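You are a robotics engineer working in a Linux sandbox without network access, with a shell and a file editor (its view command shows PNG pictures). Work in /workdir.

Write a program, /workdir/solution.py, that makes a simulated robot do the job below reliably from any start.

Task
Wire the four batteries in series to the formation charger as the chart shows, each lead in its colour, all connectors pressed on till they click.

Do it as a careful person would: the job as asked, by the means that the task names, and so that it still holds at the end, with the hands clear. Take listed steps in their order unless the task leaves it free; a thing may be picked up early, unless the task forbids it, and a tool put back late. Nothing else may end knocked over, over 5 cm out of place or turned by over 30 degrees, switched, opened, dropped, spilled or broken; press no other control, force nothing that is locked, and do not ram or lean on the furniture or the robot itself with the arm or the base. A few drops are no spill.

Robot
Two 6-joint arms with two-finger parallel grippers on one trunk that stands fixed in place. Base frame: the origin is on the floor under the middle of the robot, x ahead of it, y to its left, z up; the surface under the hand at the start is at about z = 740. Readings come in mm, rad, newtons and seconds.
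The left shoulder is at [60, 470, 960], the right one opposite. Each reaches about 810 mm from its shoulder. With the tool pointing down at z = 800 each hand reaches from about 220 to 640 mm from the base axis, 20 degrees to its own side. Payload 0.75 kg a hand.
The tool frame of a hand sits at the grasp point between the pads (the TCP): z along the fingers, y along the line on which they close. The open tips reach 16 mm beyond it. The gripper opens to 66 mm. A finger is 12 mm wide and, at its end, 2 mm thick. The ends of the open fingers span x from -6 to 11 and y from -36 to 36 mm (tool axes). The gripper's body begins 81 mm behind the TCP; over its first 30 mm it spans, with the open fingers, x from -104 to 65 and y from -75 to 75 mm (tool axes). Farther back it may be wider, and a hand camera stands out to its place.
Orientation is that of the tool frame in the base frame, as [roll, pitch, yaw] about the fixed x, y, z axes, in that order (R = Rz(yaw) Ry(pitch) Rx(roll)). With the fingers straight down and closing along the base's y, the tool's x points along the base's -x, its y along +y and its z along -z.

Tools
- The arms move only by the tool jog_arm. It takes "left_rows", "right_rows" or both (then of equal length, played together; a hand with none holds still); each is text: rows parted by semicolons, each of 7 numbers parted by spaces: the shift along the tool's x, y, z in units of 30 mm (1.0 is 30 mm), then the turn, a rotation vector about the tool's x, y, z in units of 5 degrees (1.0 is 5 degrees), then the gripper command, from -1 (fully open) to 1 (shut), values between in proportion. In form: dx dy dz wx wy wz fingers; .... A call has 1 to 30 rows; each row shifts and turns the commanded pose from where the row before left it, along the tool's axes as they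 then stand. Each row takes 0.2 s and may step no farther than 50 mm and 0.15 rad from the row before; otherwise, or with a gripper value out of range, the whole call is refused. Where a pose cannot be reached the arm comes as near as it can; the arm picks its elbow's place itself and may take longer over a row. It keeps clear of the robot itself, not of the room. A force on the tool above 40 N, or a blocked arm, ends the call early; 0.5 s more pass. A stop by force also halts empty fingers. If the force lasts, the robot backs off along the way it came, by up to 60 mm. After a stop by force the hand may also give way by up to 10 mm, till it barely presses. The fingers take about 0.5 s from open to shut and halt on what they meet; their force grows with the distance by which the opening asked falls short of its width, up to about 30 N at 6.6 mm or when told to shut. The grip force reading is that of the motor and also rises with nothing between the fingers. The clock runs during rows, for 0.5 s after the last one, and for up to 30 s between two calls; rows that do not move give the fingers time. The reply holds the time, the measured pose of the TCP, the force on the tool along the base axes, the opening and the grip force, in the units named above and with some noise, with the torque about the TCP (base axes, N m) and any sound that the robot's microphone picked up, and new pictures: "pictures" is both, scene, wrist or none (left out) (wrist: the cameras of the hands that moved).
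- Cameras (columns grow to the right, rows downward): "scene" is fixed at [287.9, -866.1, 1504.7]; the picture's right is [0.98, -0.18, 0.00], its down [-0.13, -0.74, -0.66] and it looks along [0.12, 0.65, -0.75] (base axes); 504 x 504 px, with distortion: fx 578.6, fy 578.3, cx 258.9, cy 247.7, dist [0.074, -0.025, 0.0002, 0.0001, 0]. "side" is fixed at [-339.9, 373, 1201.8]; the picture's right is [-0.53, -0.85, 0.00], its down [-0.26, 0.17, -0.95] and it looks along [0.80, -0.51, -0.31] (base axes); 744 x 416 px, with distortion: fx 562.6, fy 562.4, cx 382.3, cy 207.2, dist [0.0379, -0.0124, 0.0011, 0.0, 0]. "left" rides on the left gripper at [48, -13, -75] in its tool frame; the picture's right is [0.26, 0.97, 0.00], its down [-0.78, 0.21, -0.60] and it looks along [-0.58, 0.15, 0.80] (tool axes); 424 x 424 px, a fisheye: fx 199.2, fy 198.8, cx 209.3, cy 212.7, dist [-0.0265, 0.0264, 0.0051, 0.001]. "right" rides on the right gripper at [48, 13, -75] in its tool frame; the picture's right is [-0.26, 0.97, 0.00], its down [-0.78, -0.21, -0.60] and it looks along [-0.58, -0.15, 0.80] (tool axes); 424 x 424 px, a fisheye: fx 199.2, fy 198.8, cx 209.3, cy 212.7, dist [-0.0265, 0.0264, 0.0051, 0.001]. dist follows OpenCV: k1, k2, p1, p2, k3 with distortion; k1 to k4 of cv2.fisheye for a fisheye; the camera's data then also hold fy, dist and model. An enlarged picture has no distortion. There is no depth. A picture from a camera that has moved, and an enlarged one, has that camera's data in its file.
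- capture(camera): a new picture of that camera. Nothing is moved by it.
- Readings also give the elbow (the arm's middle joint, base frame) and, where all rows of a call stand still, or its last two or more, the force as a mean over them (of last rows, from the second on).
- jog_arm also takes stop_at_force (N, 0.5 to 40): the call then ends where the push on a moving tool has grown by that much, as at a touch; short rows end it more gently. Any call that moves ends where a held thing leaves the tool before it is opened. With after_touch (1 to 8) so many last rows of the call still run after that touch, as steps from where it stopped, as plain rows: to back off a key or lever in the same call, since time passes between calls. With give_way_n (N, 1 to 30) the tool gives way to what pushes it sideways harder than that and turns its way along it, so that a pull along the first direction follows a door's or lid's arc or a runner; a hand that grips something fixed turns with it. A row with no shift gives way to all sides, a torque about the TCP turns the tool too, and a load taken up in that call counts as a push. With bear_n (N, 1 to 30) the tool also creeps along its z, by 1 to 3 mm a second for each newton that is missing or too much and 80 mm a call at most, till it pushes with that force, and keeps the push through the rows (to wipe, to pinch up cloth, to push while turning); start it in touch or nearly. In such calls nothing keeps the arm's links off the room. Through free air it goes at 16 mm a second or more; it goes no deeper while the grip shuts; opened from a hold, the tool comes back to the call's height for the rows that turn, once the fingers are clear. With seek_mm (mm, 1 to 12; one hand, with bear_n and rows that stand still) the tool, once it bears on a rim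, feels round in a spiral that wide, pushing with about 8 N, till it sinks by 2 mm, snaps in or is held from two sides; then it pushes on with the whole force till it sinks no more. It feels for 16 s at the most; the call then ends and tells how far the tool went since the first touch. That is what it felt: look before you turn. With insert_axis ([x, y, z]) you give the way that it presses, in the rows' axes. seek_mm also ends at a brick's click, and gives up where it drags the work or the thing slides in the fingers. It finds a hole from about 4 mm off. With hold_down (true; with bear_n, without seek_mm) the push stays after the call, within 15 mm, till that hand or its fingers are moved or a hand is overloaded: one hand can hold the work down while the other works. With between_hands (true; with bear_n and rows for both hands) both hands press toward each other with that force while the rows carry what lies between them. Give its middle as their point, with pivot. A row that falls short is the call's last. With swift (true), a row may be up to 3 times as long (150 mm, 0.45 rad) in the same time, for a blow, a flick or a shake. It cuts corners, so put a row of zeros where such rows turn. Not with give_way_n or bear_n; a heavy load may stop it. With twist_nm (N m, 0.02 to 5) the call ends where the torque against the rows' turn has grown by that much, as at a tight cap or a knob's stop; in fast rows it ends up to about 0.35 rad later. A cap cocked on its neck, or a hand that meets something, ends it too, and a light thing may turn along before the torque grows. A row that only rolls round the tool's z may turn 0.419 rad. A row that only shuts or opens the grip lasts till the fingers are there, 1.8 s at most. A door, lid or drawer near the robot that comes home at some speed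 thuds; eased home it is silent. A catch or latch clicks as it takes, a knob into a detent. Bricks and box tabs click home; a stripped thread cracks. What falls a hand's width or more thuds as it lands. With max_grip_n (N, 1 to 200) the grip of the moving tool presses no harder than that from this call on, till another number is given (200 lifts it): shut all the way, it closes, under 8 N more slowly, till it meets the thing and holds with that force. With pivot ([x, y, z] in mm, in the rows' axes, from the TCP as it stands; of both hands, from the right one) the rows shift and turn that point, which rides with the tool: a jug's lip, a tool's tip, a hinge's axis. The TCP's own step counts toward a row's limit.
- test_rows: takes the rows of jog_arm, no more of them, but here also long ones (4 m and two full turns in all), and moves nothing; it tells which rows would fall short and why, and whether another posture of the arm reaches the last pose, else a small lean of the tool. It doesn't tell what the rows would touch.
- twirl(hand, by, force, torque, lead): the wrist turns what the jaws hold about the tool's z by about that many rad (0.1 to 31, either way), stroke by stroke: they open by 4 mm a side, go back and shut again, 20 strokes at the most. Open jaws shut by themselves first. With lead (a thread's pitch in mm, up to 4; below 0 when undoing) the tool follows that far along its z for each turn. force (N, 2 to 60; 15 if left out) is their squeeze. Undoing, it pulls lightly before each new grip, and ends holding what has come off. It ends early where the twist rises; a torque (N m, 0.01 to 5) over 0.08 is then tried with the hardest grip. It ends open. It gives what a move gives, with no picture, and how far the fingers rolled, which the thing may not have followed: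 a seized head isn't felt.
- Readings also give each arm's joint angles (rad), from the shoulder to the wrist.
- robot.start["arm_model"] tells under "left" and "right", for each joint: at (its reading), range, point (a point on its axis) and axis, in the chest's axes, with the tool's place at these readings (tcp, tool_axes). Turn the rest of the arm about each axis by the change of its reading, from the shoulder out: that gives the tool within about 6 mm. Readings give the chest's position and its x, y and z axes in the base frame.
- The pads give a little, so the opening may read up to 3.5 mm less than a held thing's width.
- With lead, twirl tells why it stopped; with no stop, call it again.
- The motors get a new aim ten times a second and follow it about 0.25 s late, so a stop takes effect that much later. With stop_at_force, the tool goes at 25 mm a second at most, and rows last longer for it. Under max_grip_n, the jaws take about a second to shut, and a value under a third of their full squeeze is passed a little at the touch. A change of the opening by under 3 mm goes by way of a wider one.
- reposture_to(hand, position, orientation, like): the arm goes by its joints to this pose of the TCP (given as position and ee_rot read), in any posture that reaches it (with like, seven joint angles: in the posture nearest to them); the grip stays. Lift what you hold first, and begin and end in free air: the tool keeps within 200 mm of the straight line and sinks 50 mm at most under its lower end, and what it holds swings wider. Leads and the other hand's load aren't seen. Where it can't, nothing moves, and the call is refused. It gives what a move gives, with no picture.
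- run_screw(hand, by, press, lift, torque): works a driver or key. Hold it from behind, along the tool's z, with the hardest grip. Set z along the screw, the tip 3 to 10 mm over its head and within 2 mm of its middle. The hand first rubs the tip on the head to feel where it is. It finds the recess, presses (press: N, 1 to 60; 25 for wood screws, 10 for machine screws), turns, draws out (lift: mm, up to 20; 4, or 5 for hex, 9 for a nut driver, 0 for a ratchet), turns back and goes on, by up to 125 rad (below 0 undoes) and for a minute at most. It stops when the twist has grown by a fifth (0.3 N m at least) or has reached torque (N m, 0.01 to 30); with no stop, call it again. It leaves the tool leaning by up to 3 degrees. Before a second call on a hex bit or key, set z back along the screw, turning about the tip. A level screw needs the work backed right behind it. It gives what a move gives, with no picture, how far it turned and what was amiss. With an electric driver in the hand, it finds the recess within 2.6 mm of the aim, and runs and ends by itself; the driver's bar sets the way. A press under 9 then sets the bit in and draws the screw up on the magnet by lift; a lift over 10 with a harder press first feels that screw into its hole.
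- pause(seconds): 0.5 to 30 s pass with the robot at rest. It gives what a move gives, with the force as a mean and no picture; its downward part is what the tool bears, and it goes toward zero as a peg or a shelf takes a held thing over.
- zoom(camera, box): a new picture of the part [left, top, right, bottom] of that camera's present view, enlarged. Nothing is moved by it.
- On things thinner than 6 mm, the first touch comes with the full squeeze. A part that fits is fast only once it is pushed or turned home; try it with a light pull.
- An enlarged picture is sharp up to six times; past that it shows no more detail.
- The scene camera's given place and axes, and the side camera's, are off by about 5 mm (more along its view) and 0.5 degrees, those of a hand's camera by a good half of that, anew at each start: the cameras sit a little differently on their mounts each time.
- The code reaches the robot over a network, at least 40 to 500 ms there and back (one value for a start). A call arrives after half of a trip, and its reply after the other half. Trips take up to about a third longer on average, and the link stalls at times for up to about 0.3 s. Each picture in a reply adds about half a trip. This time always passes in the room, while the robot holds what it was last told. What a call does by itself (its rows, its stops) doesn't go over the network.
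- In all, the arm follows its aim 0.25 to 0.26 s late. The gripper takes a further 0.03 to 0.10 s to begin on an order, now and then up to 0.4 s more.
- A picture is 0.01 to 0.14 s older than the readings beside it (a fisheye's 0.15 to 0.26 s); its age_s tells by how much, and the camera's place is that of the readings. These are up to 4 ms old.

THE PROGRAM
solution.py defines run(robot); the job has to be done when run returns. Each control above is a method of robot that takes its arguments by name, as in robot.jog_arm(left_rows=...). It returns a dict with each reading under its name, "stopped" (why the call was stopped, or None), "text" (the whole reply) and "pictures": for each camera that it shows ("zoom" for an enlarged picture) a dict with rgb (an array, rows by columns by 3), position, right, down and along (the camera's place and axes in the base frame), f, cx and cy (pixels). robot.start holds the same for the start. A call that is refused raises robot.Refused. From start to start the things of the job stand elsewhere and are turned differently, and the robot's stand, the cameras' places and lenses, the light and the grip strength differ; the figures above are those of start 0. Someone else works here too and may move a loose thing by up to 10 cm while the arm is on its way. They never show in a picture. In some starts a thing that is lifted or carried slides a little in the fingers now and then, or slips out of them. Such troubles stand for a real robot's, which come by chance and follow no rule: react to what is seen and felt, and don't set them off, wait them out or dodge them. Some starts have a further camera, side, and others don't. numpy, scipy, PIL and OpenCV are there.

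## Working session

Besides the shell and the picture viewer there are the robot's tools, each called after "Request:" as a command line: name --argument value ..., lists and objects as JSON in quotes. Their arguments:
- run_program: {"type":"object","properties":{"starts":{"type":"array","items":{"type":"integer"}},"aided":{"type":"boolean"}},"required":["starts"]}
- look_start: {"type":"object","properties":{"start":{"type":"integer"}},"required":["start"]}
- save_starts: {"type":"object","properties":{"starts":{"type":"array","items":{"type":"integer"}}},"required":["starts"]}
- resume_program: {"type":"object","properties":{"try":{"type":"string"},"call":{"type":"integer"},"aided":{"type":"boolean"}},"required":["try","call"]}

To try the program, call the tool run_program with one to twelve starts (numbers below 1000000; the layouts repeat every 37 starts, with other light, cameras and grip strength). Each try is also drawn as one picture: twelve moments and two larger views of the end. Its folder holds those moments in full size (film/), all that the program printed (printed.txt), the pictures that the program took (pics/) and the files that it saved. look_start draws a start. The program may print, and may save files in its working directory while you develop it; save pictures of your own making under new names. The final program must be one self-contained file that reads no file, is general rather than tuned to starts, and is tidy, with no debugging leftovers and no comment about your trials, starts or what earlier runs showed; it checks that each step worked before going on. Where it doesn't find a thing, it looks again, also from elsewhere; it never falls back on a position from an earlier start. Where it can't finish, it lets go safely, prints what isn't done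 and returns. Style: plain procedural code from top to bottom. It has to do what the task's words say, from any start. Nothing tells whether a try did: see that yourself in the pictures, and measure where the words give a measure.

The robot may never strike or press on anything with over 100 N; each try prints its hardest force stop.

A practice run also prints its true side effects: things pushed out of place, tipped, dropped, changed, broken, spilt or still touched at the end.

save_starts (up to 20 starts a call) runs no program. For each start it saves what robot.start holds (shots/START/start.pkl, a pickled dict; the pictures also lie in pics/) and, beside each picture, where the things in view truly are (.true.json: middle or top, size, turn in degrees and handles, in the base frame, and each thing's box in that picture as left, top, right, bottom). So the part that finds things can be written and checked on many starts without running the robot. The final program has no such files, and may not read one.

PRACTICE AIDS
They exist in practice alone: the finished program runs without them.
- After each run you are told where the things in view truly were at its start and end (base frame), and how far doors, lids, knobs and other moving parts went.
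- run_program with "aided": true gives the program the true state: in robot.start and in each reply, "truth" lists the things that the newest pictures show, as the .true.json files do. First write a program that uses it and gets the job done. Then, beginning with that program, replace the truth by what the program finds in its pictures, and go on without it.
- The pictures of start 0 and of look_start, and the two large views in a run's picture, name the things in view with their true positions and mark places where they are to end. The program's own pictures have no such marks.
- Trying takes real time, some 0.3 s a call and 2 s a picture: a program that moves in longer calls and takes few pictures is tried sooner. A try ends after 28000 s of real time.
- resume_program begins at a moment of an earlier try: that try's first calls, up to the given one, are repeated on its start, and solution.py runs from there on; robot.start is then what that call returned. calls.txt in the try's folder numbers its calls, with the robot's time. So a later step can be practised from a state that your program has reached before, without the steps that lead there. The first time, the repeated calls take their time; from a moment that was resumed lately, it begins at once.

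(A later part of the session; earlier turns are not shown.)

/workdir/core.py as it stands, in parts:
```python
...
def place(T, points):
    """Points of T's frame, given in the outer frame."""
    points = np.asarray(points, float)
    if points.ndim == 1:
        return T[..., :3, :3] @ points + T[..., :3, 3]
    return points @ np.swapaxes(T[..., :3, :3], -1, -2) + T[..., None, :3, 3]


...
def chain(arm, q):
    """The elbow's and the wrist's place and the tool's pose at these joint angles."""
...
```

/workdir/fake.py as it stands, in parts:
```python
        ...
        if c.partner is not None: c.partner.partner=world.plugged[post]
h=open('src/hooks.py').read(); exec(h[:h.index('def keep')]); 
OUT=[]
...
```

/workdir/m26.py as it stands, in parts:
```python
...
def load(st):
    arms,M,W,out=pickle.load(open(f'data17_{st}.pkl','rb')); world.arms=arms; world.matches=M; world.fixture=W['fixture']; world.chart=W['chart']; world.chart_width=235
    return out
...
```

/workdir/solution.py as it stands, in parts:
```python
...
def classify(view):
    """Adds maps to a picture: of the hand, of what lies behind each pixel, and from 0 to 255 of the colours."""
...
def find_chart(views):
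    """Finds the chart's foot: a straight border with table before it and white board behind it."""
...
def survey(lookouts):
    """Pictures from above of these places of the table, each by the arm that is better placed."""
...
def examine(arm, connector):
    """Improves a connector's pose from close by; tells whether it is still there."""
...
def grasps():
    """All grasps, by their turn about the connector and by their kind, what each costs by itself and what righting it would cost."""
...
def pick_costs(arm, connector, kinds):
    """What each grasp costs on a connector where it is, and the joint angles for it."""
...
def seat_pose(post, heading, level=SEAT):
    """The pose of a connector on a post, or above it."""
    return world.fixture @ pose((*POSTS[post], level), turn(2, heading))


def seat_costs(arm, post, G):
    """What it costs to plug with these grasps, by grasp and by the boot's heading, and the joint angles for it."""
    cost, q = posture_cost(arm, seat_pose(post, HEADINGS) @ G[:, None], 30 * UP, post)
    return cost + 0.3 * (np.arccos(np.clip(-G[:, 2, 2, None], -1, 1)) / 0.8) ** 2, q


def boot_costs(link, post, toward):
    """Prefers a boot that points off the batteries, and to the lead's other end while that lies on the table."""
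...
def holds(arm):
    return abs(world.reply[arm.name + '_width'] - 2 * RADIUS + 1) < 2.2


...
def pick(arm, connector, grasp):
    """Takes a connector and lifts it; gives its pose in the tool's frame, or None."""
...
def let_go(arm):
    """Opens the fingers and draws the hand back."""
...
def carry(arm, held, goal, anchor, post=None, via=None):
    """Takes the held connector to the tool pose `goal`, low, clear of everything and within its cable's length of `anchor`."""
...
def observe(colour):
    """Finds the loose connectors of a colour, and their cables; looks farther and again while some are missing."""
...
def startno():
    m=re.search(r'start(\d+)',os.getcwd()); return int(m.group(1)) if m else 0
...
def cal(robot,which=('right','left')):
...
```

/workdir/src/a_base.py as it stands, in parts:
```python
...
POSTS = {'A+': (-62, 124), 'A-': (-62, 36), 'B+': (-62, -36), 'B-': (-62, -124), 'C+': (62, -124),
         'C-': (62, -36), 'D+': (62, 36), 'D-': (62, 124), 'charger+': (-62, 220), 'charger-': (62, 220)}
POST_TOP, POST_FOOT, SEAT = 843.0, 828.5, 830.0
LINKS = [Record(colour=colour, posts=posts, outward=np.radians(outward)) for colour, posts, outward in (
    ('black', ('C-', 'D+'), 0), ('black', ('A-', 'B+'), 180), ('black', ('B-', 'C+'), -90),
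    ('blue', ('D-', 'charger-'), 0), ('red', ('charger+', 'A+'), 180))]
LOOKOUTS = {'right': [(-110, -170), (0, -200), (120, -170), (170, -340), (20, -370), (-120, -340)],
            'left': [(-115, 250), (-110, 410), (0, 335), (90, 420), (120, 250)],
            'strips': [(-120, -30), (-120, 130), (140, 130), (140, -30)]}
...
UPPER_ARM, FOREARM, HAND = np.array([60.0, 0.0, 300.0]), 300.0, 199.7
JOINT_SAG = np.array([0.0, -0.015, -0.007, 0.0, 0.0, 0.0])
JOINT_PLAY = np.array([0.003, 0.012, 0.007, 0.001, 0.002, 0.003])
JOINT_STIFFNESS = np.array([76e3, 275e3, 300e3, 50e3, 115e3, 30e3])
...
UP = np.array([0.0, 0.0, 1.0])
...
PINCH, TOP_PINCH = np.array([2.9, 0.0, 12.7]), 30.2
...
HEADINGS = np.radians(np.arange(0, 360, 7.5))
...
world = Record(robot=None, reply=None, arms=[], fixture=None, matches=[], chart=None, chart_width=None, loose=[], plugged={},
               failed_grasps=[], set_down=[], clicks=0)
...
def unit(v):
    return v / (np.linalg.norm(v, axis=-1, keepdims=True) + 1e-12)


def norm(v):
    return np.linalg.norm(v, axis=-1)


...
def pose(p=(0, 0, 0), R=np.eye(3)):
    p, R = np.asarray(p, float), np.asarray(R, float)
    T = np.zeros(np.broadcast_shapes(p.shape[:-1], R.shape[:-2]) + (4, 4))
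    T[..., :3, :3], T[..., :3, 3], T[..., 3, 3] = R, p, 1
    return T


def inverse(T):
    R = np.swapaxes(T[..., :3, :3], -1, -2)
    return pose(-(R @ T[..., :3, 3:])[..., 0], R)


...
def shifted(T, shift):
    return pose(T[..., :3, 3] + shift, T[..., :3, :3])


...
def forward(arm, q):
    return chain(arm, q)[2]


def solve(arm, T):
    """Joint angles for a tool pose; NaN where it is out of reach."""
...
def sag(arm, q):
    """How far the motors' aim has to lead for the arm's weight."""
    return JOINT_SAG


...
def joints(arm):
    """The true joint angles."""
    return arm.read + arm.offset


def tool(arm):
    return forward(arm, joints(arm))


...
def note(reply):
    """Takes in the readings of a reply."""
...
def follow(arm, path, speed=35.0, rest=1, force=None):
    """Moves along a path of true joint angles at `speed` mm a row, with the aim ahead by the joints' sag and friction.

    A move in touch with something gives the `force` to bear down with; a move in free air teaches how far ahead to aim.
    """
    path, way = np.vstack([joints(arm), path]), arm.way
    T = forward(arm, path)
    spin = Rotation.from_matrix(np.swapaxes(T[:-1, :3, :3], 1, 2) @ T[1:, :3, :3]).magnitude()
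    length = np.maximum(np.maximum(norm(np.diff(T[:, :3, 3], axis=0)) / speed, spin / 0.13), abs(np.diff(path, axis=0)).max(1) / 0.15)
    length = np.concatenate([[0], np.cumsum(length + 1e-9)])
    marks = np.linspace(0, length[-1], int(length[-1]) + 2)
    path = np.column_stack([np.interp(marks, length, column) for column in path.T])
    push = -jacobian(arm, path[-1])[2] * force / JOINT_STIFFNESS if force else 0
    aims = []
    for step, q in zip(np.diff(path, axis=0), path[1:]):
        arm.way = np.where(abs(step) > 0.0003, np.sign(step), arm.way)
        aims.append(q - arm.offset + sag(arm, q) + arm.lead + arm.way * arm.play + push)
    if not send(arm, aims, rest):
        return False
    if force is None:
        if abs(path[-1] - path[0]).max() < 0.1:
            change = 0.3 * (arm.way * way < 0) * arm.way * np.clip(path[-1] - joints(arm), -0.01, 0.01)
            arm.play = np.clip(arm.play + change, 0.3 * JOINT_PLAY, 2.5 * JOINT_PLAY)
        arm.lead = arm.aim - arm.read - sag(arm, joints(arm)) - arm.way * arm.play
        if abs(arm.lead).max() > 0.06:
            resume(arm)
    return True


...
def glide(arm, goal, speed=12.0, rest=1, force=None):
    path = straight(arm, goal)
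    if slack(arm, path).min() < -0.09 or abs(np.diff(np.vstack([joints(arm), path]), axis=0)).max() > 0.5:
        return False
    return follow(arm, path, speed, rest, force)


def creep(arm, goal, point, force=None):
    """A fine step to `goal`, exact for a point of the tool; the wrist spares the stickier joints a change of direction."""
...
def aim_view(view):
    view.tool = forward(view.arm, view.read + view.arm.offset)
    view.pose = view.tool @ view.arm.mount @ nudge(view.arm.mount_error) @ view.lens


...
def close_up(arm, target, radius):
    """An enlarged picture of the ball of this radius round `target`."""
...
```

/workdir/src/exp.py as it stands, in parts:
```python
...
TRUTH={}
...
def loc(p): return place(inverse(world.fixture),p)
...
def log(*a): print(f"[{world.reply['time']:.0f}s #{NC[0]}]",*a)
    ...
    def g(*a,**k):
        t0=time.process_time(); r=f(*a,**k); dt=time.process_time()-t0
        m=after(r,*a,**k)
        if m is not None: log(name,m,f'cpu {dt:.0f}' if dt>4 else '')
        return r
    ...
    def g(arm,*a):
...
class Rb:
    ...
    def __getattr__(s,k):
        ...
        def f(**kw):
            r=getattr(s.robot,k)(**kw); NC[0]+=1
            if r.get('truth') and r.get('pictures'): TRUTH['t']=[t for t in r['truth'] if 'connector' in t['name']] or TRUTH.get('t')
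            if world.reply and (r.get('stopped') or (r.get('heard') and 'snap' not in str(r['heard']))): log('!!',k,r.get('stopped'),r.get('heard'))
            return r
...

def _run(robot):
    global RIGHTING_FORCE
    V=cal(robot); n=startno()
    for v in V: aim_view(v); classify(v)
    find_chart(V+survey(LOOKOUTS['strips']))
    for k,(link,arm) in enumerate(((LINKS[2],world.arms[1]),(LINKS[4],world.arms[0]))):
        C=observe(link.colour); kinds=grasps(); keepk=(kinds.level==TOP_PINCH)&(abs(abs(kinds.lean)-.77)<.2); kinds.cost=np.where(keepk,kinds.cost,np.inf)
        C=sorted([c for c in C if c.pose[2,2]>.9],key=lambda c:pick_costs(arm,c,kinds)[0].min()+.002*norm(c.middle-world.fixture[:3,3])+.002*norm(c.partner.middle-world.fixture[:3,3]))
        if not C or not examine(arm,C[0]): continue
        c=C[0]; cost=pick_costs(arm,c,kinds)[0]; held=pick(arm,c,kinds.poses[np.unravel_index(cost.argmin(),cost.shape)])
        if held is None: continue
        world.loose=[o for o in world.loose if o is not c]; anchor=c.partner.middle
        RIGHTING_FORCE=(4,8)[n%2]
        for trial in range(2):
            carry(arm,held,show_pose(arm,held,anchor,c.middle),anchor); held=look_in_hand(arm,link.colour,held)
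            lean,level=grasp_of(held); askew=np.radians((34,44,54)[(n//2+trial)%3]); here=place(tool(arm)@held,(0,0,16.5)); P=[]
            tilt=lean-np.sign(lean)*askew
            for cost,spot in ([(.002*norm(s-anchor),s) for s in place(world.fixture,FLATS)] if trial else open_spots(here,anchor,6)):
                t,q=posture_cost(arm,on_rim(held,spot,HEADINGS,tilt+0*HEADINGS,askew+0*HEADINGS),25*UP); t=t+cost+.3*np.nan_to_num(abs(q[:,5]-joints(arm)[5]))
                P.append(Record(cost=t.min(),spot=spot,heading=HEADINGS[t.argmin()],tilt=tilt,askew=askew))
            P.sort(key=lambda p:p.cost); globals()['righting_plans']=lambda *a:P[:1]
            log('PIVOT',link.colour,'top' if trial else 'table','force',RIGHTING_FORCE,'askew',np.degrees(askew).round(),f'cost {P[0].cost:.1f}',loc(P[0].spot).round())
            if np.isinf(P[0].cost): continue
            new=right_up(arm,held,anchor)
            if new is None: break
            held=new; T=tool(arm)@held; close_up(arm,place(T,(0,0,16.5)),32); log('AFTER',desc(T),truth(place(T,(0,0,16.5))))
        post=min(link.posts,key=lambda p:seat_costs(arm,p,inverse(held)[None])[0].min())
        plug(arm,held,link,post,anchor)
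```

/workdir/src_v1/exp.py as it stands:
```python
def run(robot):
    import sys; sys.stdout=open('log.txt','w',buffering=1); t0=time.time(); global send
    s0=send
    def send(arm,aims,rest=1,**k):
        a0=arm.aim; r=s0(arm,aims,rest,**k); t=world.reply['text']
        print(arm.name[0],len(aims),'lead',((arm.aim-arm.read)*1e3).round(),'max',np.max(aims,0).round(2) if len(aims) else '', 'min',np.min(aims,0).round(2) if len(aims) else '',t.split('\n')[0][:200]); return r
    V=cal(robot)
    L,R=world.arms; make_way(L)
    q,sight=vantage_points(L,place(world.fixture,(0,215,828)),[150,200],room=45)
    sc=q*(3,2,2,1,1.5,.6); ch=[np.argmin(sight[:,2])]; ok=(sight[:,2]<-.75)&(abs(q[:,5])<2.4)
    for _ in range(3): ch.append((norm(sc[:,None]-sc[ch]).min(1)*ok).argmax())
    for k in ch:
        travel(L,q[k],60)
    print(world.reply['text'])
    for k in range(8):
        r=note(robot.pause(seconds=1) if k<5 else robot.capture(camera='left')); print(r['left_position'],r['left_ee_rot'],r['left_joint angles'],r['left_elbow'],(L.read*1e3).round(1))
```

View /workdir/runs/020_start8/film.png

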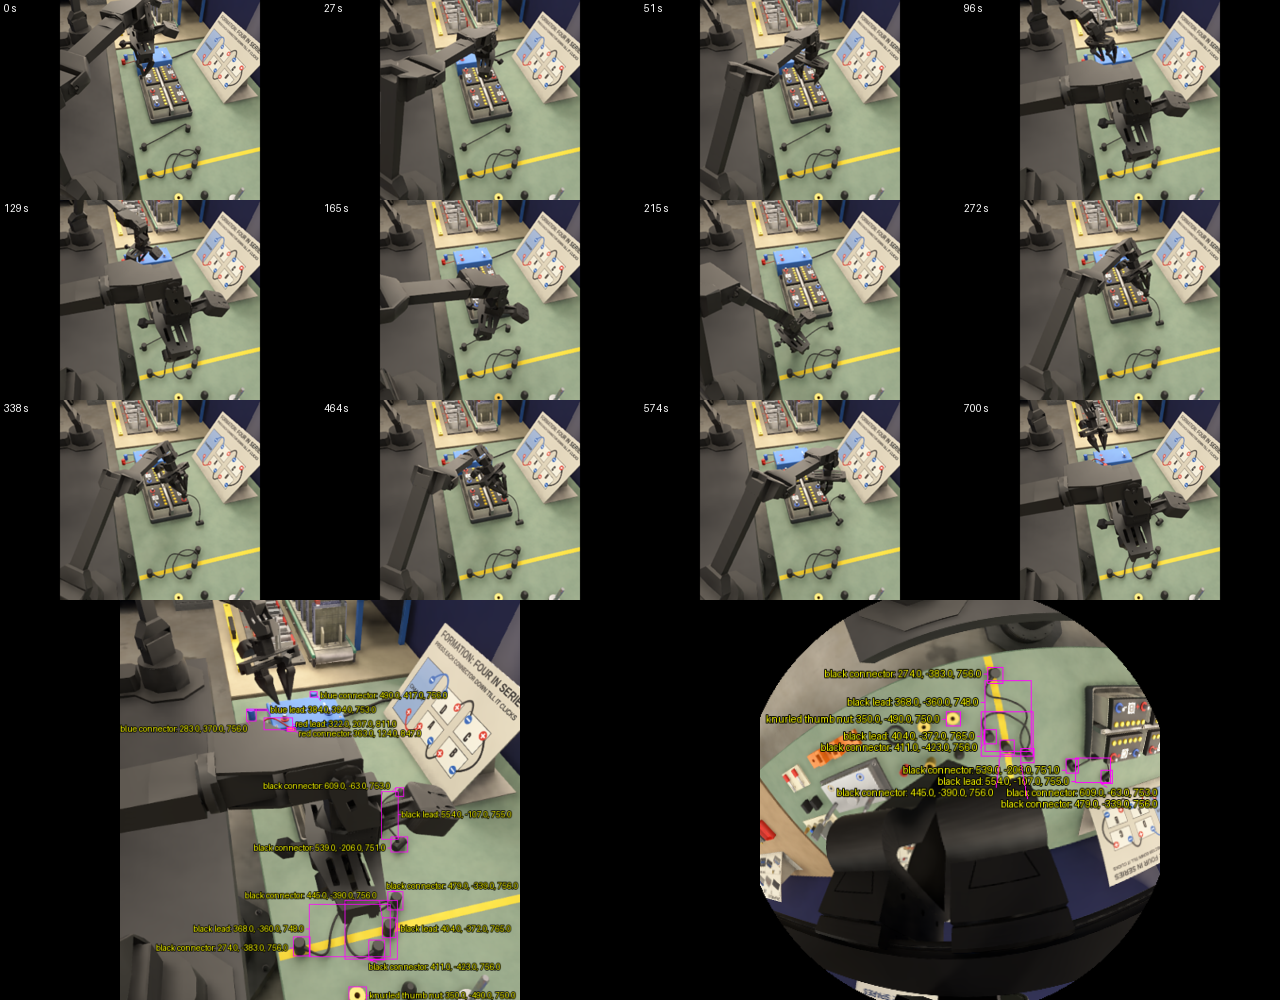

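```bash
cd /workdir; cat > p1.py <<'E'
import pickle,glob,numpy as np
np.set_printoptions(precision=2,suppress=True,linewidth=200)
D={}
for f in sorted(glob.glob('runs/020_start*/fol.pkl')):
    for n,q,d,w,ok in pickle.load(open(f,'rb')):
        if ok and np.isfinite(d).all(): D.setdefault((f,n),[]).append((q,d,w))
Q=np.array([x[0] for v in D.values() for x in v]); d=np.array([x[1] for v in D.values() for x in v]); W=np.array([x[2] for v in D.values() for x in v])
G=np.concatenate([[k]*len(v) for k,v in enumerate(D.values())])
print(len(Q))
exec(open('core.py').read())
arm=Record(side=1,shoulder=np.array([60,-470,960.]),offset=np.zeros(6))
# gravity levers: dz/dq of elbow, wrist, hand centre
def lev(q):
    out=[]
    for j in range(6):
        dq=np.eye(6)[j]*1e-5
        a=chain(arm,q);b=chain(arm,q+dq)
        out.append([(b[0][:,2]-a[0][:,2])/1e-5,(b[1][:,2]-a[1][:,2])/1e-5,(place(b[2],(0,0,-130))[:,2]-place(a[2],(0,0,-130))[:,2])/1e-5])
    return np.array(out)
L=lev(Q)
for j in range(6):
    print('joint',j,'raw mean',(d[:,j].mean()*1e3).round(1),'sd',(d[:,j].std()*1e3).round(1))
    for name,X in(('way',[W[:,j],1+0*G]),('way+hand',[W[:,j],L[j,2]/300]),('way+hand+1',[W[:,j],L[j,2]/300,1+0*G]),('way*load',[W[:,j],W[:,j]*abs(L[j,2])/300,L[j,2]/300,1+0*G])):
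        X=np.column_stack(X); good=np.ones(len(X),bool)
        for _ in range(3):
            c=np.linalg.lstsq(X[good],d[good,j],rcond=None)[0]; r=d[:,j]-X@c; good=abs(r)<3*r[good].std()
        res=[]
        for k in np.unique(G):
            m=(G==k)&good
            if m.sum()>10: ck=np.linalg.lstsq(X[m],d[m,j],rcond=None)[0]; res.append((d[m,j]-X[m]@ck).std())
        print('   ',name,c*1e3,'res',(r[good].std()*1e3).round(1),'per-arm res',(np.median(res)*1e3).round(1),'out',(~good).sum())
E
python3 p1.py; grep -h resume runs/020_start*/log.txt | cut -c1-300 | head
```

```text
717
joint 0 raw mean -0.7 sd 4.3
    way [ 1.12 -0.49] res 2.9 per-arm res 2.6 out 29
    way+hand [1.14 0.  ] res 2.9 per-arm res 2.6 out 30
    way+hand+1 [ 1.12  0.   -0.49] res 2.9 per-arm res 2.6 out 29
    way*load [ 1.12  0.    0.   -0.49] res 2.9 per-arm res 2.6 out 29
joint 1 raw mean -14.7 sd 13.5
    way [ 11.05 -16.72] res 7.5 per-arm res 7.0 out 6
    way+hand [12.99 11.38] res 5.6 per-arm res 5.2 out 13
    way+hand+1 [13.88 17.14  8.88] res 5.3 per-arm res 4.6 out 14
    way*load [ 1.49  8.11 15.68  5.37] res 4.5 per-arm res 3.9 out 23
joint 2 raw mean -7.5 sd 11.0
    way [ 6.52 -7.23] res 7.1 per-arm res 6.6 out 22
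    way+hand [6.71 7.77] res 7.1 per-arm res 6.4 out 23
    way+hand+1 [ 6.66  5.23 -2.39] res 7.1 per-arm res 6.3 out 23
    way*load [ 6.63  0.03  5.23 -2.39] res 7.1 per-arm res 6.1 out 23
joint 3 raw mean 0.5 sd 5.0
    way [2.67 0.55] res 3.8 per-arm res 3.6 out 9
    way+hand [ 1.81 35.59] res 2.9 per-arm res 2.6 out 21
    way+hand+1 [ 1.82 34.98  0.42] res 2.9 per-arm res 2.6 out 20
    way*load [ 1.56  5.86 34.03  0.38] res 2.9 per-arm res 2.6 out 20
joint 4 raw mean -0.3 sd 6.5
    way [ 2.75 -0.29] res 5.3 per-arm res 4.7 out 15
    way+hand [ 2.45 15.79] res 5.2 per-arm res 4.6 out 16
    way+hand+1 [ 2.44 14.96 -0.26] res 5.2 per-arm res 4.5 out 16
    way*load [ 2.64 -5.18 16.49 -0.27] res 5.2 per-arm res 4.5 out 16
joint 5 raw mean -0.4 sd 5.6
    way [ 2.17 -0.41] res 4.5 per-arm res 4.0 out 14
    way+hand [2.14 0.  ] res 4.5 per-arm res 4.0 out 15
    way+hand+1 [ 2.17  0.   -0.41] res 4.5 per-arm res 4.0 out 14
    way*load [ 2.17  0.    0.   -0.41] res 4.5 per-arm res 4.0 out 14
```

```bash
cd /workdir; for s in 8 13 11; do grep -A1 -E "lower_on_post" runs/020_start$s/log.txt | cut -c1-1100 | head -4; done
```

```text
[315s #162] lower_on_post C+ FAILED q [ 0.88  0.98  0.62 -0.54  1.72 -1.26] (63.2,-124.7,875.3) tilt 0 top@-159 boot@-67/0 | true [  63. -125.  877.] err [ 0.2  0.3 -1.7] tilt 1 yaw -70.0
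      (0.9,1.5,849.9)(-0.1,0.5,847.5)(-0.1,-0.8,846.6)(0.9,0.6,844.7)(-2.0,0.0,846.0)(1.2,2.0,843.3)(0.1,1.9,840.8)(-1.0,2.2,848.6)(-1.2,2.8,849.9)(-2.7,0.5,844.4)(-2.7,0.7,844.8)(-1.1,3.0,847.1)(-0.4,3.5,847.9)(-0.9,2.3,840.9)(-1.0,2.4,840.9)(-0.6,2.8,848.8)(4.5,-3.5,855.1)(1.4,-3.9,847.6)(0.8,-2.5,846.8)(1.1,0.4,842.7)(0.8,1.7,840.4)(0.0,2.1,844.8)(-2.8,2.7,851.5)(-2.0,6.0,848.7)(-3.2,4.4,843.3)(-4.5,2.2,845.3)(-2.9,4.0,848.3)(-1.8,5.9,841.1)(-1.6,6.0,841.1)(-2.2,7.1,848.7)(4.5,-4.9,851.1)(2.0,-5.6,848.8)(2.9,-4.4,846.9)(5.3,-2.5,840.9)(5.1,-2.8,840.9)(4.7,-2.8,848.9)(-1.3,-0.5,850.9)(-3.1,-1.0,843.6)(-2.9,-1.1,844.8)(-2.1,-1.3,845.7)(-1.9,-0.0,842.9)(-2.5,0.5,841.0)(-3.4,-1.1,849.9)(2.7,3.8,853.4)(1.3,-0.2,847.9)(1.5,1.6,846.3)(2.3,0.8,847.0)(3.0,1.6,841.3)(3.0,1.9,841.1)(2.5,1.2,847.6)
--
[391s #221] lower_on_post C+ FAILED q [ 0.9   0.97  0.68 -0.58  1.69 -1.27] (62.2,-125.5,870.4) tilt 0 top@-12 boot@-67/-0 | true [  62. -125.  873.] err [ 0.2 -0.5 -2.6] tilt 0 yaw -68.0
[412s #225] lower_on_post charger+ FAILED q [ 0.49  0.51  1.52  0.74  0.98 -1.58] (-60.2,221.4,875.4) tilt 0 top@-123 boot@75/0 | true [-60. 223. 876.] err [-0.2 -1.6 -0.6] tilt 0 yaw 77.0
      (0.1,0.4,851.3)(-0.9,0.1,847.3)(-0.1,-0.1,847.4)(-0.5,-0.4,839.8)(-0.6,-0.5,839.1)(-0.2,0.3,846.1)(-1.7,-1.9,850.2)(0.7,-3.3,849.6)(0.6,-3.0,846.4)(0.8,-3.0,846.4)(0.4,-2.3,846.0)(-0.1,-3.3,842.5)(0.1,-3.9,842.4)(-2.0,-3.4,850.3)(0.2,1.6,849.9)(-1.1,3.8,846.7)(0.5,2.6,846.6)(2.0,2.2,842.7)(1.3,2.4,842.5)(1.7,2.6,852.3)(-0.0,-4.7,851.8)(0.7,-6.0,849.6)(-3.4,-3.0,843.8)(-0.8,-4.8,844.4)(-0.9,-5.8,846.8)(-0.4,-6.5,842.5)(0.3,-6.9,842.3)(0.6,-6.7,850.9)(0.0,3.6,852.3)(0.9,5.7,847.8)(0.9,6.1,846.3)(0.7,6.3,845.5)(-0.0,3.5,847.0)(2.1,5.1,842.8)(2.1,5.1,842.7)(1.7,6.9,850.0)(2.0,-1.2,851.4)(2.7,-0.7,846.7)(3.8,-0.7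,842.5)(4.1,-0.9,842.5)(3.1,-0.6,849.2)(-0.9,-0.4,853.2)(-2.9,1.9,844.5)(-2.6,0.5,845.3)(-2.2,-0.6,847.0)(-2.4,0.7,846.7)(-1.1,0.8,842.5)(-1.0,0.6,842.4)(-1.5,1.2,850.4)
--
[427s #236] lower_on_post charger+ OK q [ 0.47  0.64  1.33  0.74  1.24 -1.79] (-61.5,220.6,873.9) tilt 0 top@99 boot@60/-0 | true [-61. 221. 875.] err [-0.5 -0.4 -1.1] tilt 2 yaw 59.0
[314s #130] lower_on_post C+ OK q [ 0.46  0.88  0.7  -0.08  1.49 -2.3 ] (62.7,-123.9,879.3) tilt 0 top@-125 boot@-98/-0 | true [  61. -124.  886.] err [ 1.7  0.1 -6.7] tilt 53 yaw -98.0
      (0.2,-0.3,848.3)(0.3,-0.4,848.3)(0.6,-0.2,848.1)(-1.1,0.3,843.4)(-0.1,-1.6,843.8)(1.3,0.0,841.2)(-0.4,0.6,837.9)
--
[531s #260] lower_on_post charger+ FAILED q [ 0.74  0.78  0.91 -0.07  1.57  2.55] (-62.9,220.1,873.4) tilt 1 top@-27 boot@60/-0 | true [-63. 219. 876.] err [ 0.1  1.1 -2.6] tilt 1 yaw 57.0
```

```bash
cd /workdir; cat build.sh; python3 - <<'E'
import re
s=open('src/a_base.py').read()
s=s.replace("JOINT_SAG = np.array([0.0, -0.015, -0.007, 0.0, 0.0, 0.0])\n","JOINT_SAG = np.array([0.0, 4.0, 2.5, 11.0, 5.0, 0.0]) / 1e5\n")
s=s.replace('''    """How far the motors' aim has to lead for the arm's weight."""
    return JOINT_SAG
''','''    """How far the motors' aim has to lead for the hand's weight."""
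    height = place(forward(arm, q + 1e-4 * np.eye(7, 6)), (0, 0, -130))[:, 2]
    return JOINT_SAG * (height[:6] - height[6]) / 1e-4
''')
s=s.replace("JOINT_PLAY = np.array([0.003, 0.012, 0.007, 0.001, 0.002, 0.003])","JOINT_PLAY = np.array([0.002, 0.013, 0.007, 0.0015, 0.0022, 0.0022])")
s=s.replace("    path, way = np.vstack([joints(arm), path]), arm.way\n","    if not np.isfinite(path).all():\n        return False\n    path, way = np.vstack([joints(arm), path]), arm.way\n")
open('src/a_base.py','w').write(s)
h=open('src/hooks.py').read()
open('src/exp.py','w').write(h+'''

def _run(robot):
    V=cal(robot); n=startno()
    for v in V: aim_view(v); classify(v)
    find_chart(V+survey(LOOKOUTS['strips']))
    for k,(link,arm) in enumerate(((LINKS[2],world.arms[1]),(LINKS[4],world.arms[0]))):
        C=observe(link.colour); kinds=grasps(); v=(n+k)%4
        keepk=[(kinds.level==14)&(kinds.lean==0),(kinds.level==TOP_PINCH)&(abs(kinds.lean+.77)<.13),(kinds.level==TOP_PINCH)&(abs(kinds.lean-.77)<.13),(kinds.level==14)&(abs(abs(kinds.lean)-.77)<.13)][v]
        kinds.cost=np.where(keepk,kinds.cost,np.inf)
        C=sorted([c for c in C if c.pose[2,2]>.9 and c.partner is not None],key=lambda c:pick_costs(arm,c,kinds)[0].min()+.002*norm(c.middle-world.fixture[:3,3])+.002*norm(c.partner.middle-world.fixture[:3,3]))
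        if not C or not examine(arm,C[0]): continue
        c=C[0]; cost=pick_costs(arm,c,kinds)[0]
        if np.isinf(cost.min()): continue
        held=pick(arm,c,kinds.poses[np.unravel_index(cost.argmin(),cost.shape)])
        if held is None: continue
        world.loose=[o for o in world.loose if o is not c]; anchor=c.partner.middle
        post=min(link.posts,key=lambda p:seat_costs(arm,p,inverse(held)[None])[0].min())
        cost,q=(x[0] for x in seat_costs(arm,post,inverse(held)[None])); heading=HEADINGS[(cost+boot_costs(link,post,anchor)+.05*np.nan_to_num(abs(q[:,5]-joints(arm)[5]))).argmin()]
        if not carry(arm,held,seat_pose(post,heading,POST_TOP+16)@inverse(held),None,post): continue
        def tr():
            T=tool(arm)@held; m=place(T,(0,0,16.5)); close_up(arm,m,32)
            o=np.append(np.round((world.fixture[:2,3]-(25,0))/50)*50+(25,0),0); t=min(TRUTH['t'],key=lambda t:norm(t['centre']-o-loc(m)))
            e=t['centre']-o-(*POSTS[post],0); g=loc(m)-(*POSTS[post],0)
            return f"true ({e@across:.0f},{e@closing:.0f},{e[2]:.0f}) tilt {t['tilt']} est ({g@across:.1f},{g@closing:.1f},{g[2]:.1f})"
        closing=unit(tool(arm)[:3,1]*(1,1,0)); across=unit(np.cross(closing,UP)); mouth=held[:3,3]
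        for t,(a,b) in enumerate(((0,0),(3.5,0),(-3.5,0),(0,3.5),(5.5,0),(-5.5,0),(2,-2))):
            over=shifted(seat_pose(post,heading,POST_TOP),a*across+b*closing)@inverse(held)
            creep(arm,shifted(over,10*UP),mouth); creep(arm,shifted(over,6*UP),mouth); creep(arm,shifted(over,3*UP),mouth)
            before=tr(); t0=world.reply['time']
            axis=unit((inverse(forward(arm,arm.read))@forward(arm,solve(arm,shifted(tool(arm),-5*UP))-arm.offset))[:3,3])
            r=note(robot.jog_arm(**{arm.name+'_rows':'0 0 0 0 0 0 1;0 0 0 0 0 0 1'},bear_n=20 if t==6 else (6,8)[n//4%2],seek_mm=7,insert_axis=axis.tolist()))
            arm.aim,arm.way,arm.lead=arm.read,np.zeros(6),np.zeros(6)
            went=[l.split(':')[1] for l in r['text'].split('\\n') if 'first touch' in l]
            log('SEEK',link.colour,v,post,(a,b),before,'=>',tr(),f"{r['time']-t0:.0f}s",went,r.get(arm.name+'_mean force',[0]*3)[2],r.get('heard') or '',str(r['stopped']).split('):')[-1].split('; the comm')[0])
            if r.get('heard') or not holds(arm) or t==6: break
            for z in (3,8,14,20): glide(arm,shifted(tool(arm),5*UP),4) if place(tool(arm),mouth)[2]<POST_TOP+8 else 0
            if not holds(arm): break
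        let_go(arm); world.plugged[post]=Record(colour=link.colour,pose=seat_pose(post,heading),middle=place(seat_pose(post,0),(0,0,16.5)))
''')
E
sed -i "s/if world.reply and (r.get('stopped') or/if world.reply and 'seek_mm' not in kw and (r.get('stopped') or/" src/exp.py src/hooks.py; ./build.sh exp.py; python3 -c "
exec(open('solution.py').read())
arm=Record(side=1,shoulder=np.array([60,-470,960.]),offset=np.zeros(6))
print(sag(arm,np.array([.3,.8,1.2,.5,1.2,0]))*1e3)"
```

```text
#!/bin/bash
# ./build.sh         -> dev build (core + run + dev hooks);  ./build.sh X.py -> core + run + dev + X.py ; ./build.sh final
cd /workdir/src; cat [a-y]_*.py > ../core.py
if [ "$1" = final ]; then cat ../core.py z_run.py > ../solution.py; else cat ../core.py z_run.py dev.py ${1:-hooks.py} > ../solution.py; fi
python3 -m pyflakes ../solution.py 2>/dev/null | head; python3 -c "import ast;ast.parse(open('../solution.py').read())"
[  0.   -21.16  -6.8    3.12   0.34   0.  ]
```

Request:
run_program --starts '[0,1,2,3,5,6,8,11]' --aided true

```text
start 0: the program ran to its end; ended at 400 s after 193 calls; force stops 0; side effects: none; picture: runs/021_start0/film.png
truly, at the start (base frame, mm): red lead middle [507.0, 180.0, 768.0]; red connector middle [438.0, 232.0, 756.0], turned 63.0 degrees; red connector middle [540.0, 55.0, 756.0], turned 117.0 degrees; black lead middle [363.0, -355.0, 749.0]; black connector middle [274.0, -423.0, 756.0], turned 53.0 degrees; black connector middle [479.0, -379.0, 756.0], turned 169.0 degrees; black lead middle [379.0, -419.0, 749.0]; black connector middle [284.0, -479.0, 756.0], turned 112.0 degrees; black connector middle [489.0, -431.0, 756.0], turned 91.0 degrees; black lead middle [370.0, -541.0, 752.0]; black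 connector middle [499.0, -565.0, 756.0], turned -162.0 degrees; black connector middle [286.0, -539.0, 756.0], turned 123.0 degrees; blue lead middle [549.0, 257.0, 752.0]; blue connector middle [467.0, 180.0, 756.0], turned 15.0 degrees; blue connector middle [505.0, 326.0, 756.0], turned 8.0 degrees; wiring chart middle [732.0, -81.0, 873.0], turned -78.0 degrees
truly, at the end (base frame, mm): red lead middle [474.0, 65.0, 838.0]; red connector middle [364.0, 70.0, 848.0], turned 51.0 degrees; red connector middle [546.0, 62.0, 751.0], turned -153.0 degrees; black lead middle [376.0, -314.0, 798.0]; black connector middle [292.0, -395.0, 751.0], turned 67.0 degrees; black connector middle [487.0, -274.0, 847.0], turned -157.0 degrees; black lead middle [379.0, -419.0, 749.0]; black connector middle [284.0, -479.0, 756.0], turned 112.0 degrees; black connector middle [489.0, -431.0, 756.0], turned 91.0 degrees; black lead middle [370.0, -541.0, 752.0]; black connector middle [499.0, -565.0, 756.0], turned -162.0 degrees; black connector middle [286.0, -539.0, 756.0], turned 123.0 degrees; blue lead middle [549.0, 257.0, 752.0]; blue connector middle [467.0, 180.0, 756.0], turned 15.0 degrees; blue connector middle [505.0, 326.0, 756.0], turned 8.0 degrees; knurled thumb nut middle [350.0, -640.0, 750.0], turned -90.0 degrees

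start 1: the program ran to its end; ended at 327 s after 128 calls; force stops 0; side effects: none; picture: runs/021_start1/film.png
truly, at the start (base frame, mm): red lead middle [583.0, 346.0, 765.0]; red connector middle [598.0, 467.0, 756.0], turned -142.0 degrees; red connector middle [635.0, 279.0, 756.0], turned -128.0 degrees; black lead middle [302.0, -28.0, 749.0]; black connector middle [350.0, 34.0, 756.0], turned 145.0 degrees; black connector middle [321.0, -62.0, 756.0], turned -77.0 degrees; black lead middle [442.0, -330.0, 759.0]; black connector middle [332.0, -327.0, 756.0], turned -95.0 degrees; black connector middle [540.0, -279.0, 756.0], turned -61.0 degrees; black lead middle [410.0, -365.0, 755.0]; black connector middle [322.0, -385.0, 756.0], turned -179.0 degrees; black connector middle [529.0, -341.0, 756.0], turned 146.0 degrees; blue lead middle [482.0, 418.0, 749.0]; blue connector middle [387.0, 361.0, 756.0], turned 83.0 degrees; blue connector middle [569.0, 371.0, 757.0], turned 84.0 degrees
truly, at the end (base frame, mm): red lead middle [583.0, 346.0, 765.0]; red connector middle [598.0, 467.0, 756.0], turned -142.0 degrees; red connector middle [635.0, 279.0, 756.0], turned -128.0 degrees; black lead middle [302.0, -28.0, 749.0]; black connector middle [350.0, 34.0, 756.0], turned 145.0 degrees; black connector middle [321.0, -62.0, 756.0], turned -77.0 degrees; black lead middle [494.0, -185.0, 802.0]; black connector middle [413.0, -124.0, 847.0], turned -76.0 degrees; black connector middle [554.0, -262.0, 756.0], turned -157.0 degrees; black lead middle [410.0, -365.0, 755.0]; black connector middle [322.0, -385.0, 756.0], turned -179.0 degrees; black connector middle [529.0, -341.0, 756.0], turned 146.0 degrees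; blue lead middle [482.0, 418.0, 749.0]; blue connector middle [387.0, 361.0, 756.0], turned 83.0 degrees; blue connector middle [569.0, 371.0, 757.0], turned 84.0 degrees; wiring chart middle [781.0, 52.0, 873.0], turned -87.0 degrees

start 2: the program ran to its end; ended at 279 s after 123 calls; force stops 0; side effects: none; picture: runs/021_start2/film.png
truly, at the start (base frame, mm): red lead middle [501.0, 306.0, 758.0]; red connector middle [476.0, 234.0, 756.0], turned 4.0 degrees; red connector middle [449.0, 298.0, 756.0], turned 101.0 degrees; black lead middle [512.0, -487.0, 749.0]; black connector middle [557.0, -378.0, 756.0], turned -65.0 degrees; black connector middle [435.0, -522.0, 756.0], turned -77.0 degrees; black lead middle [602.0, -442.0, 753.0]; black connector middle [667.0, -341.0, 756.0], turned 170.0 degrees; black connector middle [542.0, -520.0, 756.0], turned -66.0 degrees; black lead middle [365.0, -502.0, 754.0]; black connector middle [277.0, -532.0, 756.0], turned 157.0 degrees; black connector middle [487.0, -483.0, 756.0], turned -128.0 degrees; blue lead middle [374.0, 238.0, 758.0]; blue connector middle [283.0, 222.0, 756.0], turned -105.0 degrees; blue connector middle [489.0, 266.0, 756.0], turned 131.0 degrees; knurled thumb nut middle [350.0, -640.0, 750.0], turned -90.0 degrees
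truly, at the end (base frame, mm): red lead middle [501.0, 306.0, 758.0]; red connector middle [476.0, 234.0, 756.0], turned 4.0 degrees; red connector middle [449.0, 298.0, 756.0], turned 101.0 degrees; black lead middle [476.0, -319.0, 821.0]; black connector middle [545.0, -370.0, 751.0], turned -64.0 degrees; black connector middle [364.0, -273.0, 848.0], turned -44.0 degrees; black lead middle [602.0, -442.0, 753.0]; black connector middle [667.0, -341.0, 756.0], turned 170.0 degrees; black connector middle [542.0, -520.0, 756.0], turned -66.0 degrees; black lead middle [365.0, -502.0, 754.0]; black connector middle [277.0, -532.0, 756.0], turned 157.0 degrees; black connector middle [487.0, -483.0, 756.0], turned -128.0 degrees; blue lead middle [374.0, 238.0, 758.0]; blue connector middle [283.0, 222.0, 756.0], turned -105.0 degrees; blue connector middle [489.0, 266.0, 756.0], turned 131.0 degrees; red-tipped plate group middle [615.0, 550.0, 873.0], turned 0.0 degrees

start 3: the program ran to its end; ended at 503 s after 215 calls; force stops 0; side effects: none; picture: runs/021_start3/film.png
truly, at the start (base frame, mm): red lead middle [408.0, 333.0, 756.0]; red connector middle [324.0, 316.0, 756.0], turned 166.0 degrees; red connector middle [529.0, 361.0, 756.0], turned -113.0 degrees; black lead middle [388.0, -249.0, 749.0]; black connector middle [331.0, -278.0, 756.0], turned -174.0 degrees; black connector middle [461.0, -190.0, 756.0], turned -48.0 degrees; black lead middle [434.0, -283.0, 749.0]; black connector middle [334.0, -328.0, 756.0], turned 34.0 degrees; black connector middle [538.0, -283.0, 756.0], turned -138.0 degrees; black lead middle [551.0, -127.0, 802.0]; black connector middle [567.0, -171.0, 757.0], turned 177.0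 degrees; black connector middle [590.0, -129.0, 757.0], turned 80.0 degrees; blue lead middle [450.0, 423.0, 756.0]; blue connector middle [335.0, 371.0, 756.0], turned 57.0 degrees; blue connector middle [541.0, 416.0, 756.0], turned -8.0 degrees
truly, at the end (base frame, mm): red lead middle [399.0, 246.0, 843.0]; red connector middle [397.0, 329.0, 792.0], turned 65.0 degrees; red connector middle [416.0, 123.0, 852.0], turned 150.0 degrees; black lead middle [393.0, -193.0, 789.0]; black connector middle [374.0, -230.0, 757.0], turned -133.0 degrees; black connector middle [412.0, -124.0, 847.0], turned -25.0 degrees; black lead middle [434.0, -283.0, 749.0]; black connector middle [334.0, -328.0, 756.0], turned 34.0 degrees; black connector middle [538.0, -283.0, 756.0], turned -138.0 degrees; black lead middle [551.0, -127.0, 802.0]; black connector middle [567.0, -171.0, 757.0], turned 177.0 degrees; black connector middle [590.0, -129.0, 757.0], turned 80.0 degrees; blue lead middle [450.0, 423.0, 756.0]; blue connector middle [335.0, 371.0, 756.0], turned 57.0 degrees; blue connector middle [541.0, 416.0, 756.0], turned -8.0 degrees; knurled thumb nut middle [400.0, -490.0, 750.0], turned -90.0 degrees

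start 5: the program ran to its end; ended at 430 s after 200 calls; force stops 0; side effects: none; picture: runs/021_start5/film.png
truly, at the start (base frame, mm): red lead middle [612.0, 135.0, 756.0]; red connector middle [606.0, 6.0, 756.0], turned 121.0 degrees; black lead middle [398.0, -345.0, 753.0]; black connector middle [324.0, -374.0, 756.0], turned -172.0 degrees; black connector middle [529.0, -329.0, 757.0], turned -153.0 degrees; black lead middle [401.0, -540.0, 752.0]; black connector middle [345.0, -439.0, 756.0], turned -92.0 degrees; black connector middle [491.0, -526.0, 756.0], turned -109.0 degrees; black lead middle [371.0, -335.0, 755.0]; black connector middle [310.0, -223.0, 756.0], turned -61.0 degrees; black connector middle [431.0, -342.0, 756.0], turned -83.0 degrees; blue lead middle [456.0, 287.0, 750.0]; blue connector middle [334.0, 271.0, 756.0], turned 48.0 degrees
truly, at the end (base frame, mm): red lead middle [505.0, 58.0, 810.0]; red connector middle [413.0, 120.0, 848.0], turned -13.0 degrees; red connector middle [613.0, 15.0, 751.0], turned 152.0 degrees; black lead middle [398.0, -345.0, 752.0]; black connector middle [325.0, -374.0, 756.0], turned -173.0 degrees; black connector middle [529.0, -329.0, 756.0], turned -153.0 degrees; black lead middle [401.0, -540.0, 752.0]; black connector middle [345.0, -439.0, 756.0], turned -92.0 degrees; black connector middle [491.0, -526.0, 756.0], turned -109.0 degrees; black lead middle [413.0, -339.0, 802.0]; black connector middle [413.0, -224.0, 847.0], turned -85.0 degrees; black connector middle [450.0, -351.0, 751.0], turned -121.0 degrees; blue lead middle [456.0, 287.0, 750.0]; blue connector middle [334.0, 271.0, 756.0], turned 48.0 degrees; blue connector middle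 [539.0, 317.0, 756.0], turned -63.0 degrees; knurled thumb nut middle [400.0, -590.0, 750.0], turned -90.0 degrees

start 6: the program ran to its end; ended at 496 s after 199 calls; force stops 0; side effects: none; picture: runs/021_start6/film.png
truly, at the start (base frame, mm): red lead middle [362.0, 324.0, 748.0]; red connector middle [275.0, 317.0, 756.0], turned -73.0 degrees; red connector middle [478.0, 361.0, 756.0], turned -143.0 degrees; black lead middle [542.0, -281.0, 751.0]; black connector middle [595.0, -229.0, 756.0], turned 112.0 degrees; black connector middle [514.0, -371.0, 756.0], turned -68.0 degrees; black lead middle [500.0, -259.0, 755.0]; black connector middle [583.0, -341.0, 756.0], turned -154.0 degrees; black connector middle [438.0, -198.0, 756.0], turned 105.0 degrees; black lead middle [417.0, -413.0, 748.0]; black connector middle [456.0, -419.0, 756.0], turned 25.0 degrees; black connector middle [314.0, -412.0, 756.0], turned -61.0 degrees; blue lead middle [495.0, 457.0, 750.0]; blue connector middle [495.0, 347.0, 756.0], turned 72.0 degrees; blue connector middle [544.0, 456.0, 756.0], turned 115.0 degrees; wiring chart middle [741.0, 36.0, 873.0], turned -78.0 degrees
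truly, at the end (base frame, mm): red lead middle [394.0, 285.0, 829.0]; red connector middle [363.0, 220.0, 847.0], turned 103.0 degrees; red connector middle [442.0, 341.0, 751.0], turned -132.0 degrees; black lead middle [451.0, -186.0, 797.0]; black connector middle [363.0, -123.0, 848.0], turned -52.0 degrees; black connector middle [501.0, -252.0, 757.0], turned -14.0 degrees; black lead middle [485.0, -246.0, 765.0]; black connector middle [568.0, -326.0, 756.0], turned -153.0 degrees; black connector middle [427.0, -186.0, 757.0], turned 110.0 degrees; black lead middle [417.0, -413.0, 748.0]; black connector middle [456.0, -419.0, 756.0], turned 25.0 degrees; black connector middle [314.0, -412.0, 756.0], turned -61.0 degrees; blue lead middle [495.0, 457.0, 750.0]; blue connector middle [495.0, 347.0, 756.0], turned 72.0 degrees; blue connector middle [544.0, 456.0, 756.0], turned 115.0 degrees; knurled thumb nut middle [350.0, -490.0, 750.0], turned -90.0 degrees

start 8: the program ran to its end; ended at 543 s after 243 calls; force stops 0; side effects: none; picture: runs/021_start8/film.png
truly, at the start (base frame, mm): red lead middle [375.0, 334.0, 758.0]; red connector middle [263.0, 325.0, 756.0], turned -84.0 degrees; red connector middle [472.0, 360.0, 756.0], turned 22.0 degrees; black lead middle [368.0, -237.0, 752.0]; black connector middle [274.0, -272.0, 756.0], turned -164.0 degrees; black connector middle [476.0, -231.0, 756.0], turned 92.0 degrees; black lead middle [404.0, -372.0, 765.0]; black connector middle [411.0, -423.0, 756.0], turned -160.0 degrees; black connector middle [445.0, -390.0, 756.0], turned 43.0 degrees; black lead middle [368.0, -360.0, 748.0]; black connector middle [274.0, -383.0, 756.0], turned -42.0 degrees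; black connector middle [479.0, -339.0, 756.0], turned -156.0 degrees; blue lead middle [384.0, 394.0, 753.0]; blue connector middle [283.0, 369.0, 756.0], turned 120.0 degrees; blue connector middle [490.0, 417.0, 756.0], turned -71.0 degrees
truly, at the end (base frame, mm): red lead middle [296.0, 240.0, 807.0]; red connector middle [258.0, 323.0, 751.0], turned -93.0 degrees; red connector middle [364.0, 215.0, 852.0], turned 95.0 degrees; black lead middle [538.0, -160.0, 774.0]; black connector middle [585.0, -158.0, 756.0], turned -108.0 degrees; black connector middle [504.0, -227.0, 751.0], turned -65.0 degrees; black lead middle [404.0, -372.0, 765.0]; black connector middle [411.0, -423.0, 756.0], turned -160.0 degrees; black connector middle [445.0, -390.0, 756.0], turned 43.0 degrees; black lead middle [368.0, -360.0, 748.0]; black connector middle [274.0, -383.0, 756.0], turned -42.0 degrees; black connector middle [479.0, -339.0, 756.0], turned -156.0 degrees; blue lead middle [384.0, 394.0, 753.0]; blue connector middle [283.0, 369.0, 756.0], turned 120.0 degrees; blue connector middle [490.0, 417.0, 756.0], turned -71.0 degrees; knurled thumb nut middle [350.0, -490.0, 750.0], turned -90.0 degrees

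start 11: the program ran to its end; ended at 360 s after 143 calls; force stops 0; side effects: none; picture: runs/021_start11/film.png
truly, at the start (base frame, mm): red lead middle [470.0, 281.0, 749.0]; red connector middle [374.0, 217.0, 756.0], turned 25.0 degrees; red connector middle [579.0, 261.0, 756.0], turned 162.0 degrees; black lead middle [483.0, -334.0, 758.0]; black connector middle [375.0, -374.0, 756.0], turned 98.0 degrees; black connector middle [579.0, -328.0, 756.0], turned 3.0 degrees; black lead middle [495.0, -415.0, 757.0]; black connector middle [383.0, -428.0, 756.0], turned -81.0 degrees; black connector middle [588.0, -383.0, 756.0], turned 15.0 degrees; black lead middle [459.0, -435.0, 760.0]; black connector middle [375.0, -485.0, 756.0], turned 145.0 degrees; black connector middle [579.0, -439.0, 756.0], turned 111.0 degrees; blue lead middle [487.0, 294.0, 755.0]; blue connector middle [384.0, 271.0, 756.0], turned -72.0 degrees; blue connector middle [589.0, 316.0, 756.0], turned 107.0 degrees; knurled thumb nut middle [450.0, -590.0, 750.0], turned -90.0 degrees
truly, at the end (base frame, mm): red lead middle [488.0, 228.0, 810.0]; red connector middle [463.0, 120.0, 847.0], turned 67.0 degrees; red connector middle [573.0, 277.0, 751.0], turned -173.0 degrees; black lead middle [497.0, -307.0, 797.0]; black connector middle [463.0, -224.0, 848.0], turned -65.0 degrees; black connector middle [564.0, -338.0, 751.0], turned -45.0 degrees; black lead middle [497.0, -416.0, 757.0]; black connector middle [387.0, -426.0, 756.0], turned -86.0 degrees; black connector middle [590.0, -383.0, 756.0], turned 15.0 degrees; black lead middle [459.0, -435.0, 760.0]; black connector middle [375.0, -485.0, 756.0], turned 145.0 degrees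; black connector middle [579.0, -439.0, 756.0], turned 111.0 degrees; blue lead middle [480.0, 315.0, 765.0]; blue connector middle [378.0, 296.0, 751.0], turned -172.0 degrees; blue connector middle [589.0, 316.0, 757.0], turned 105.0 degrees; knurled thumb nut middle [450.0, -590.0, 750.0], turned -90.0 degrees
```

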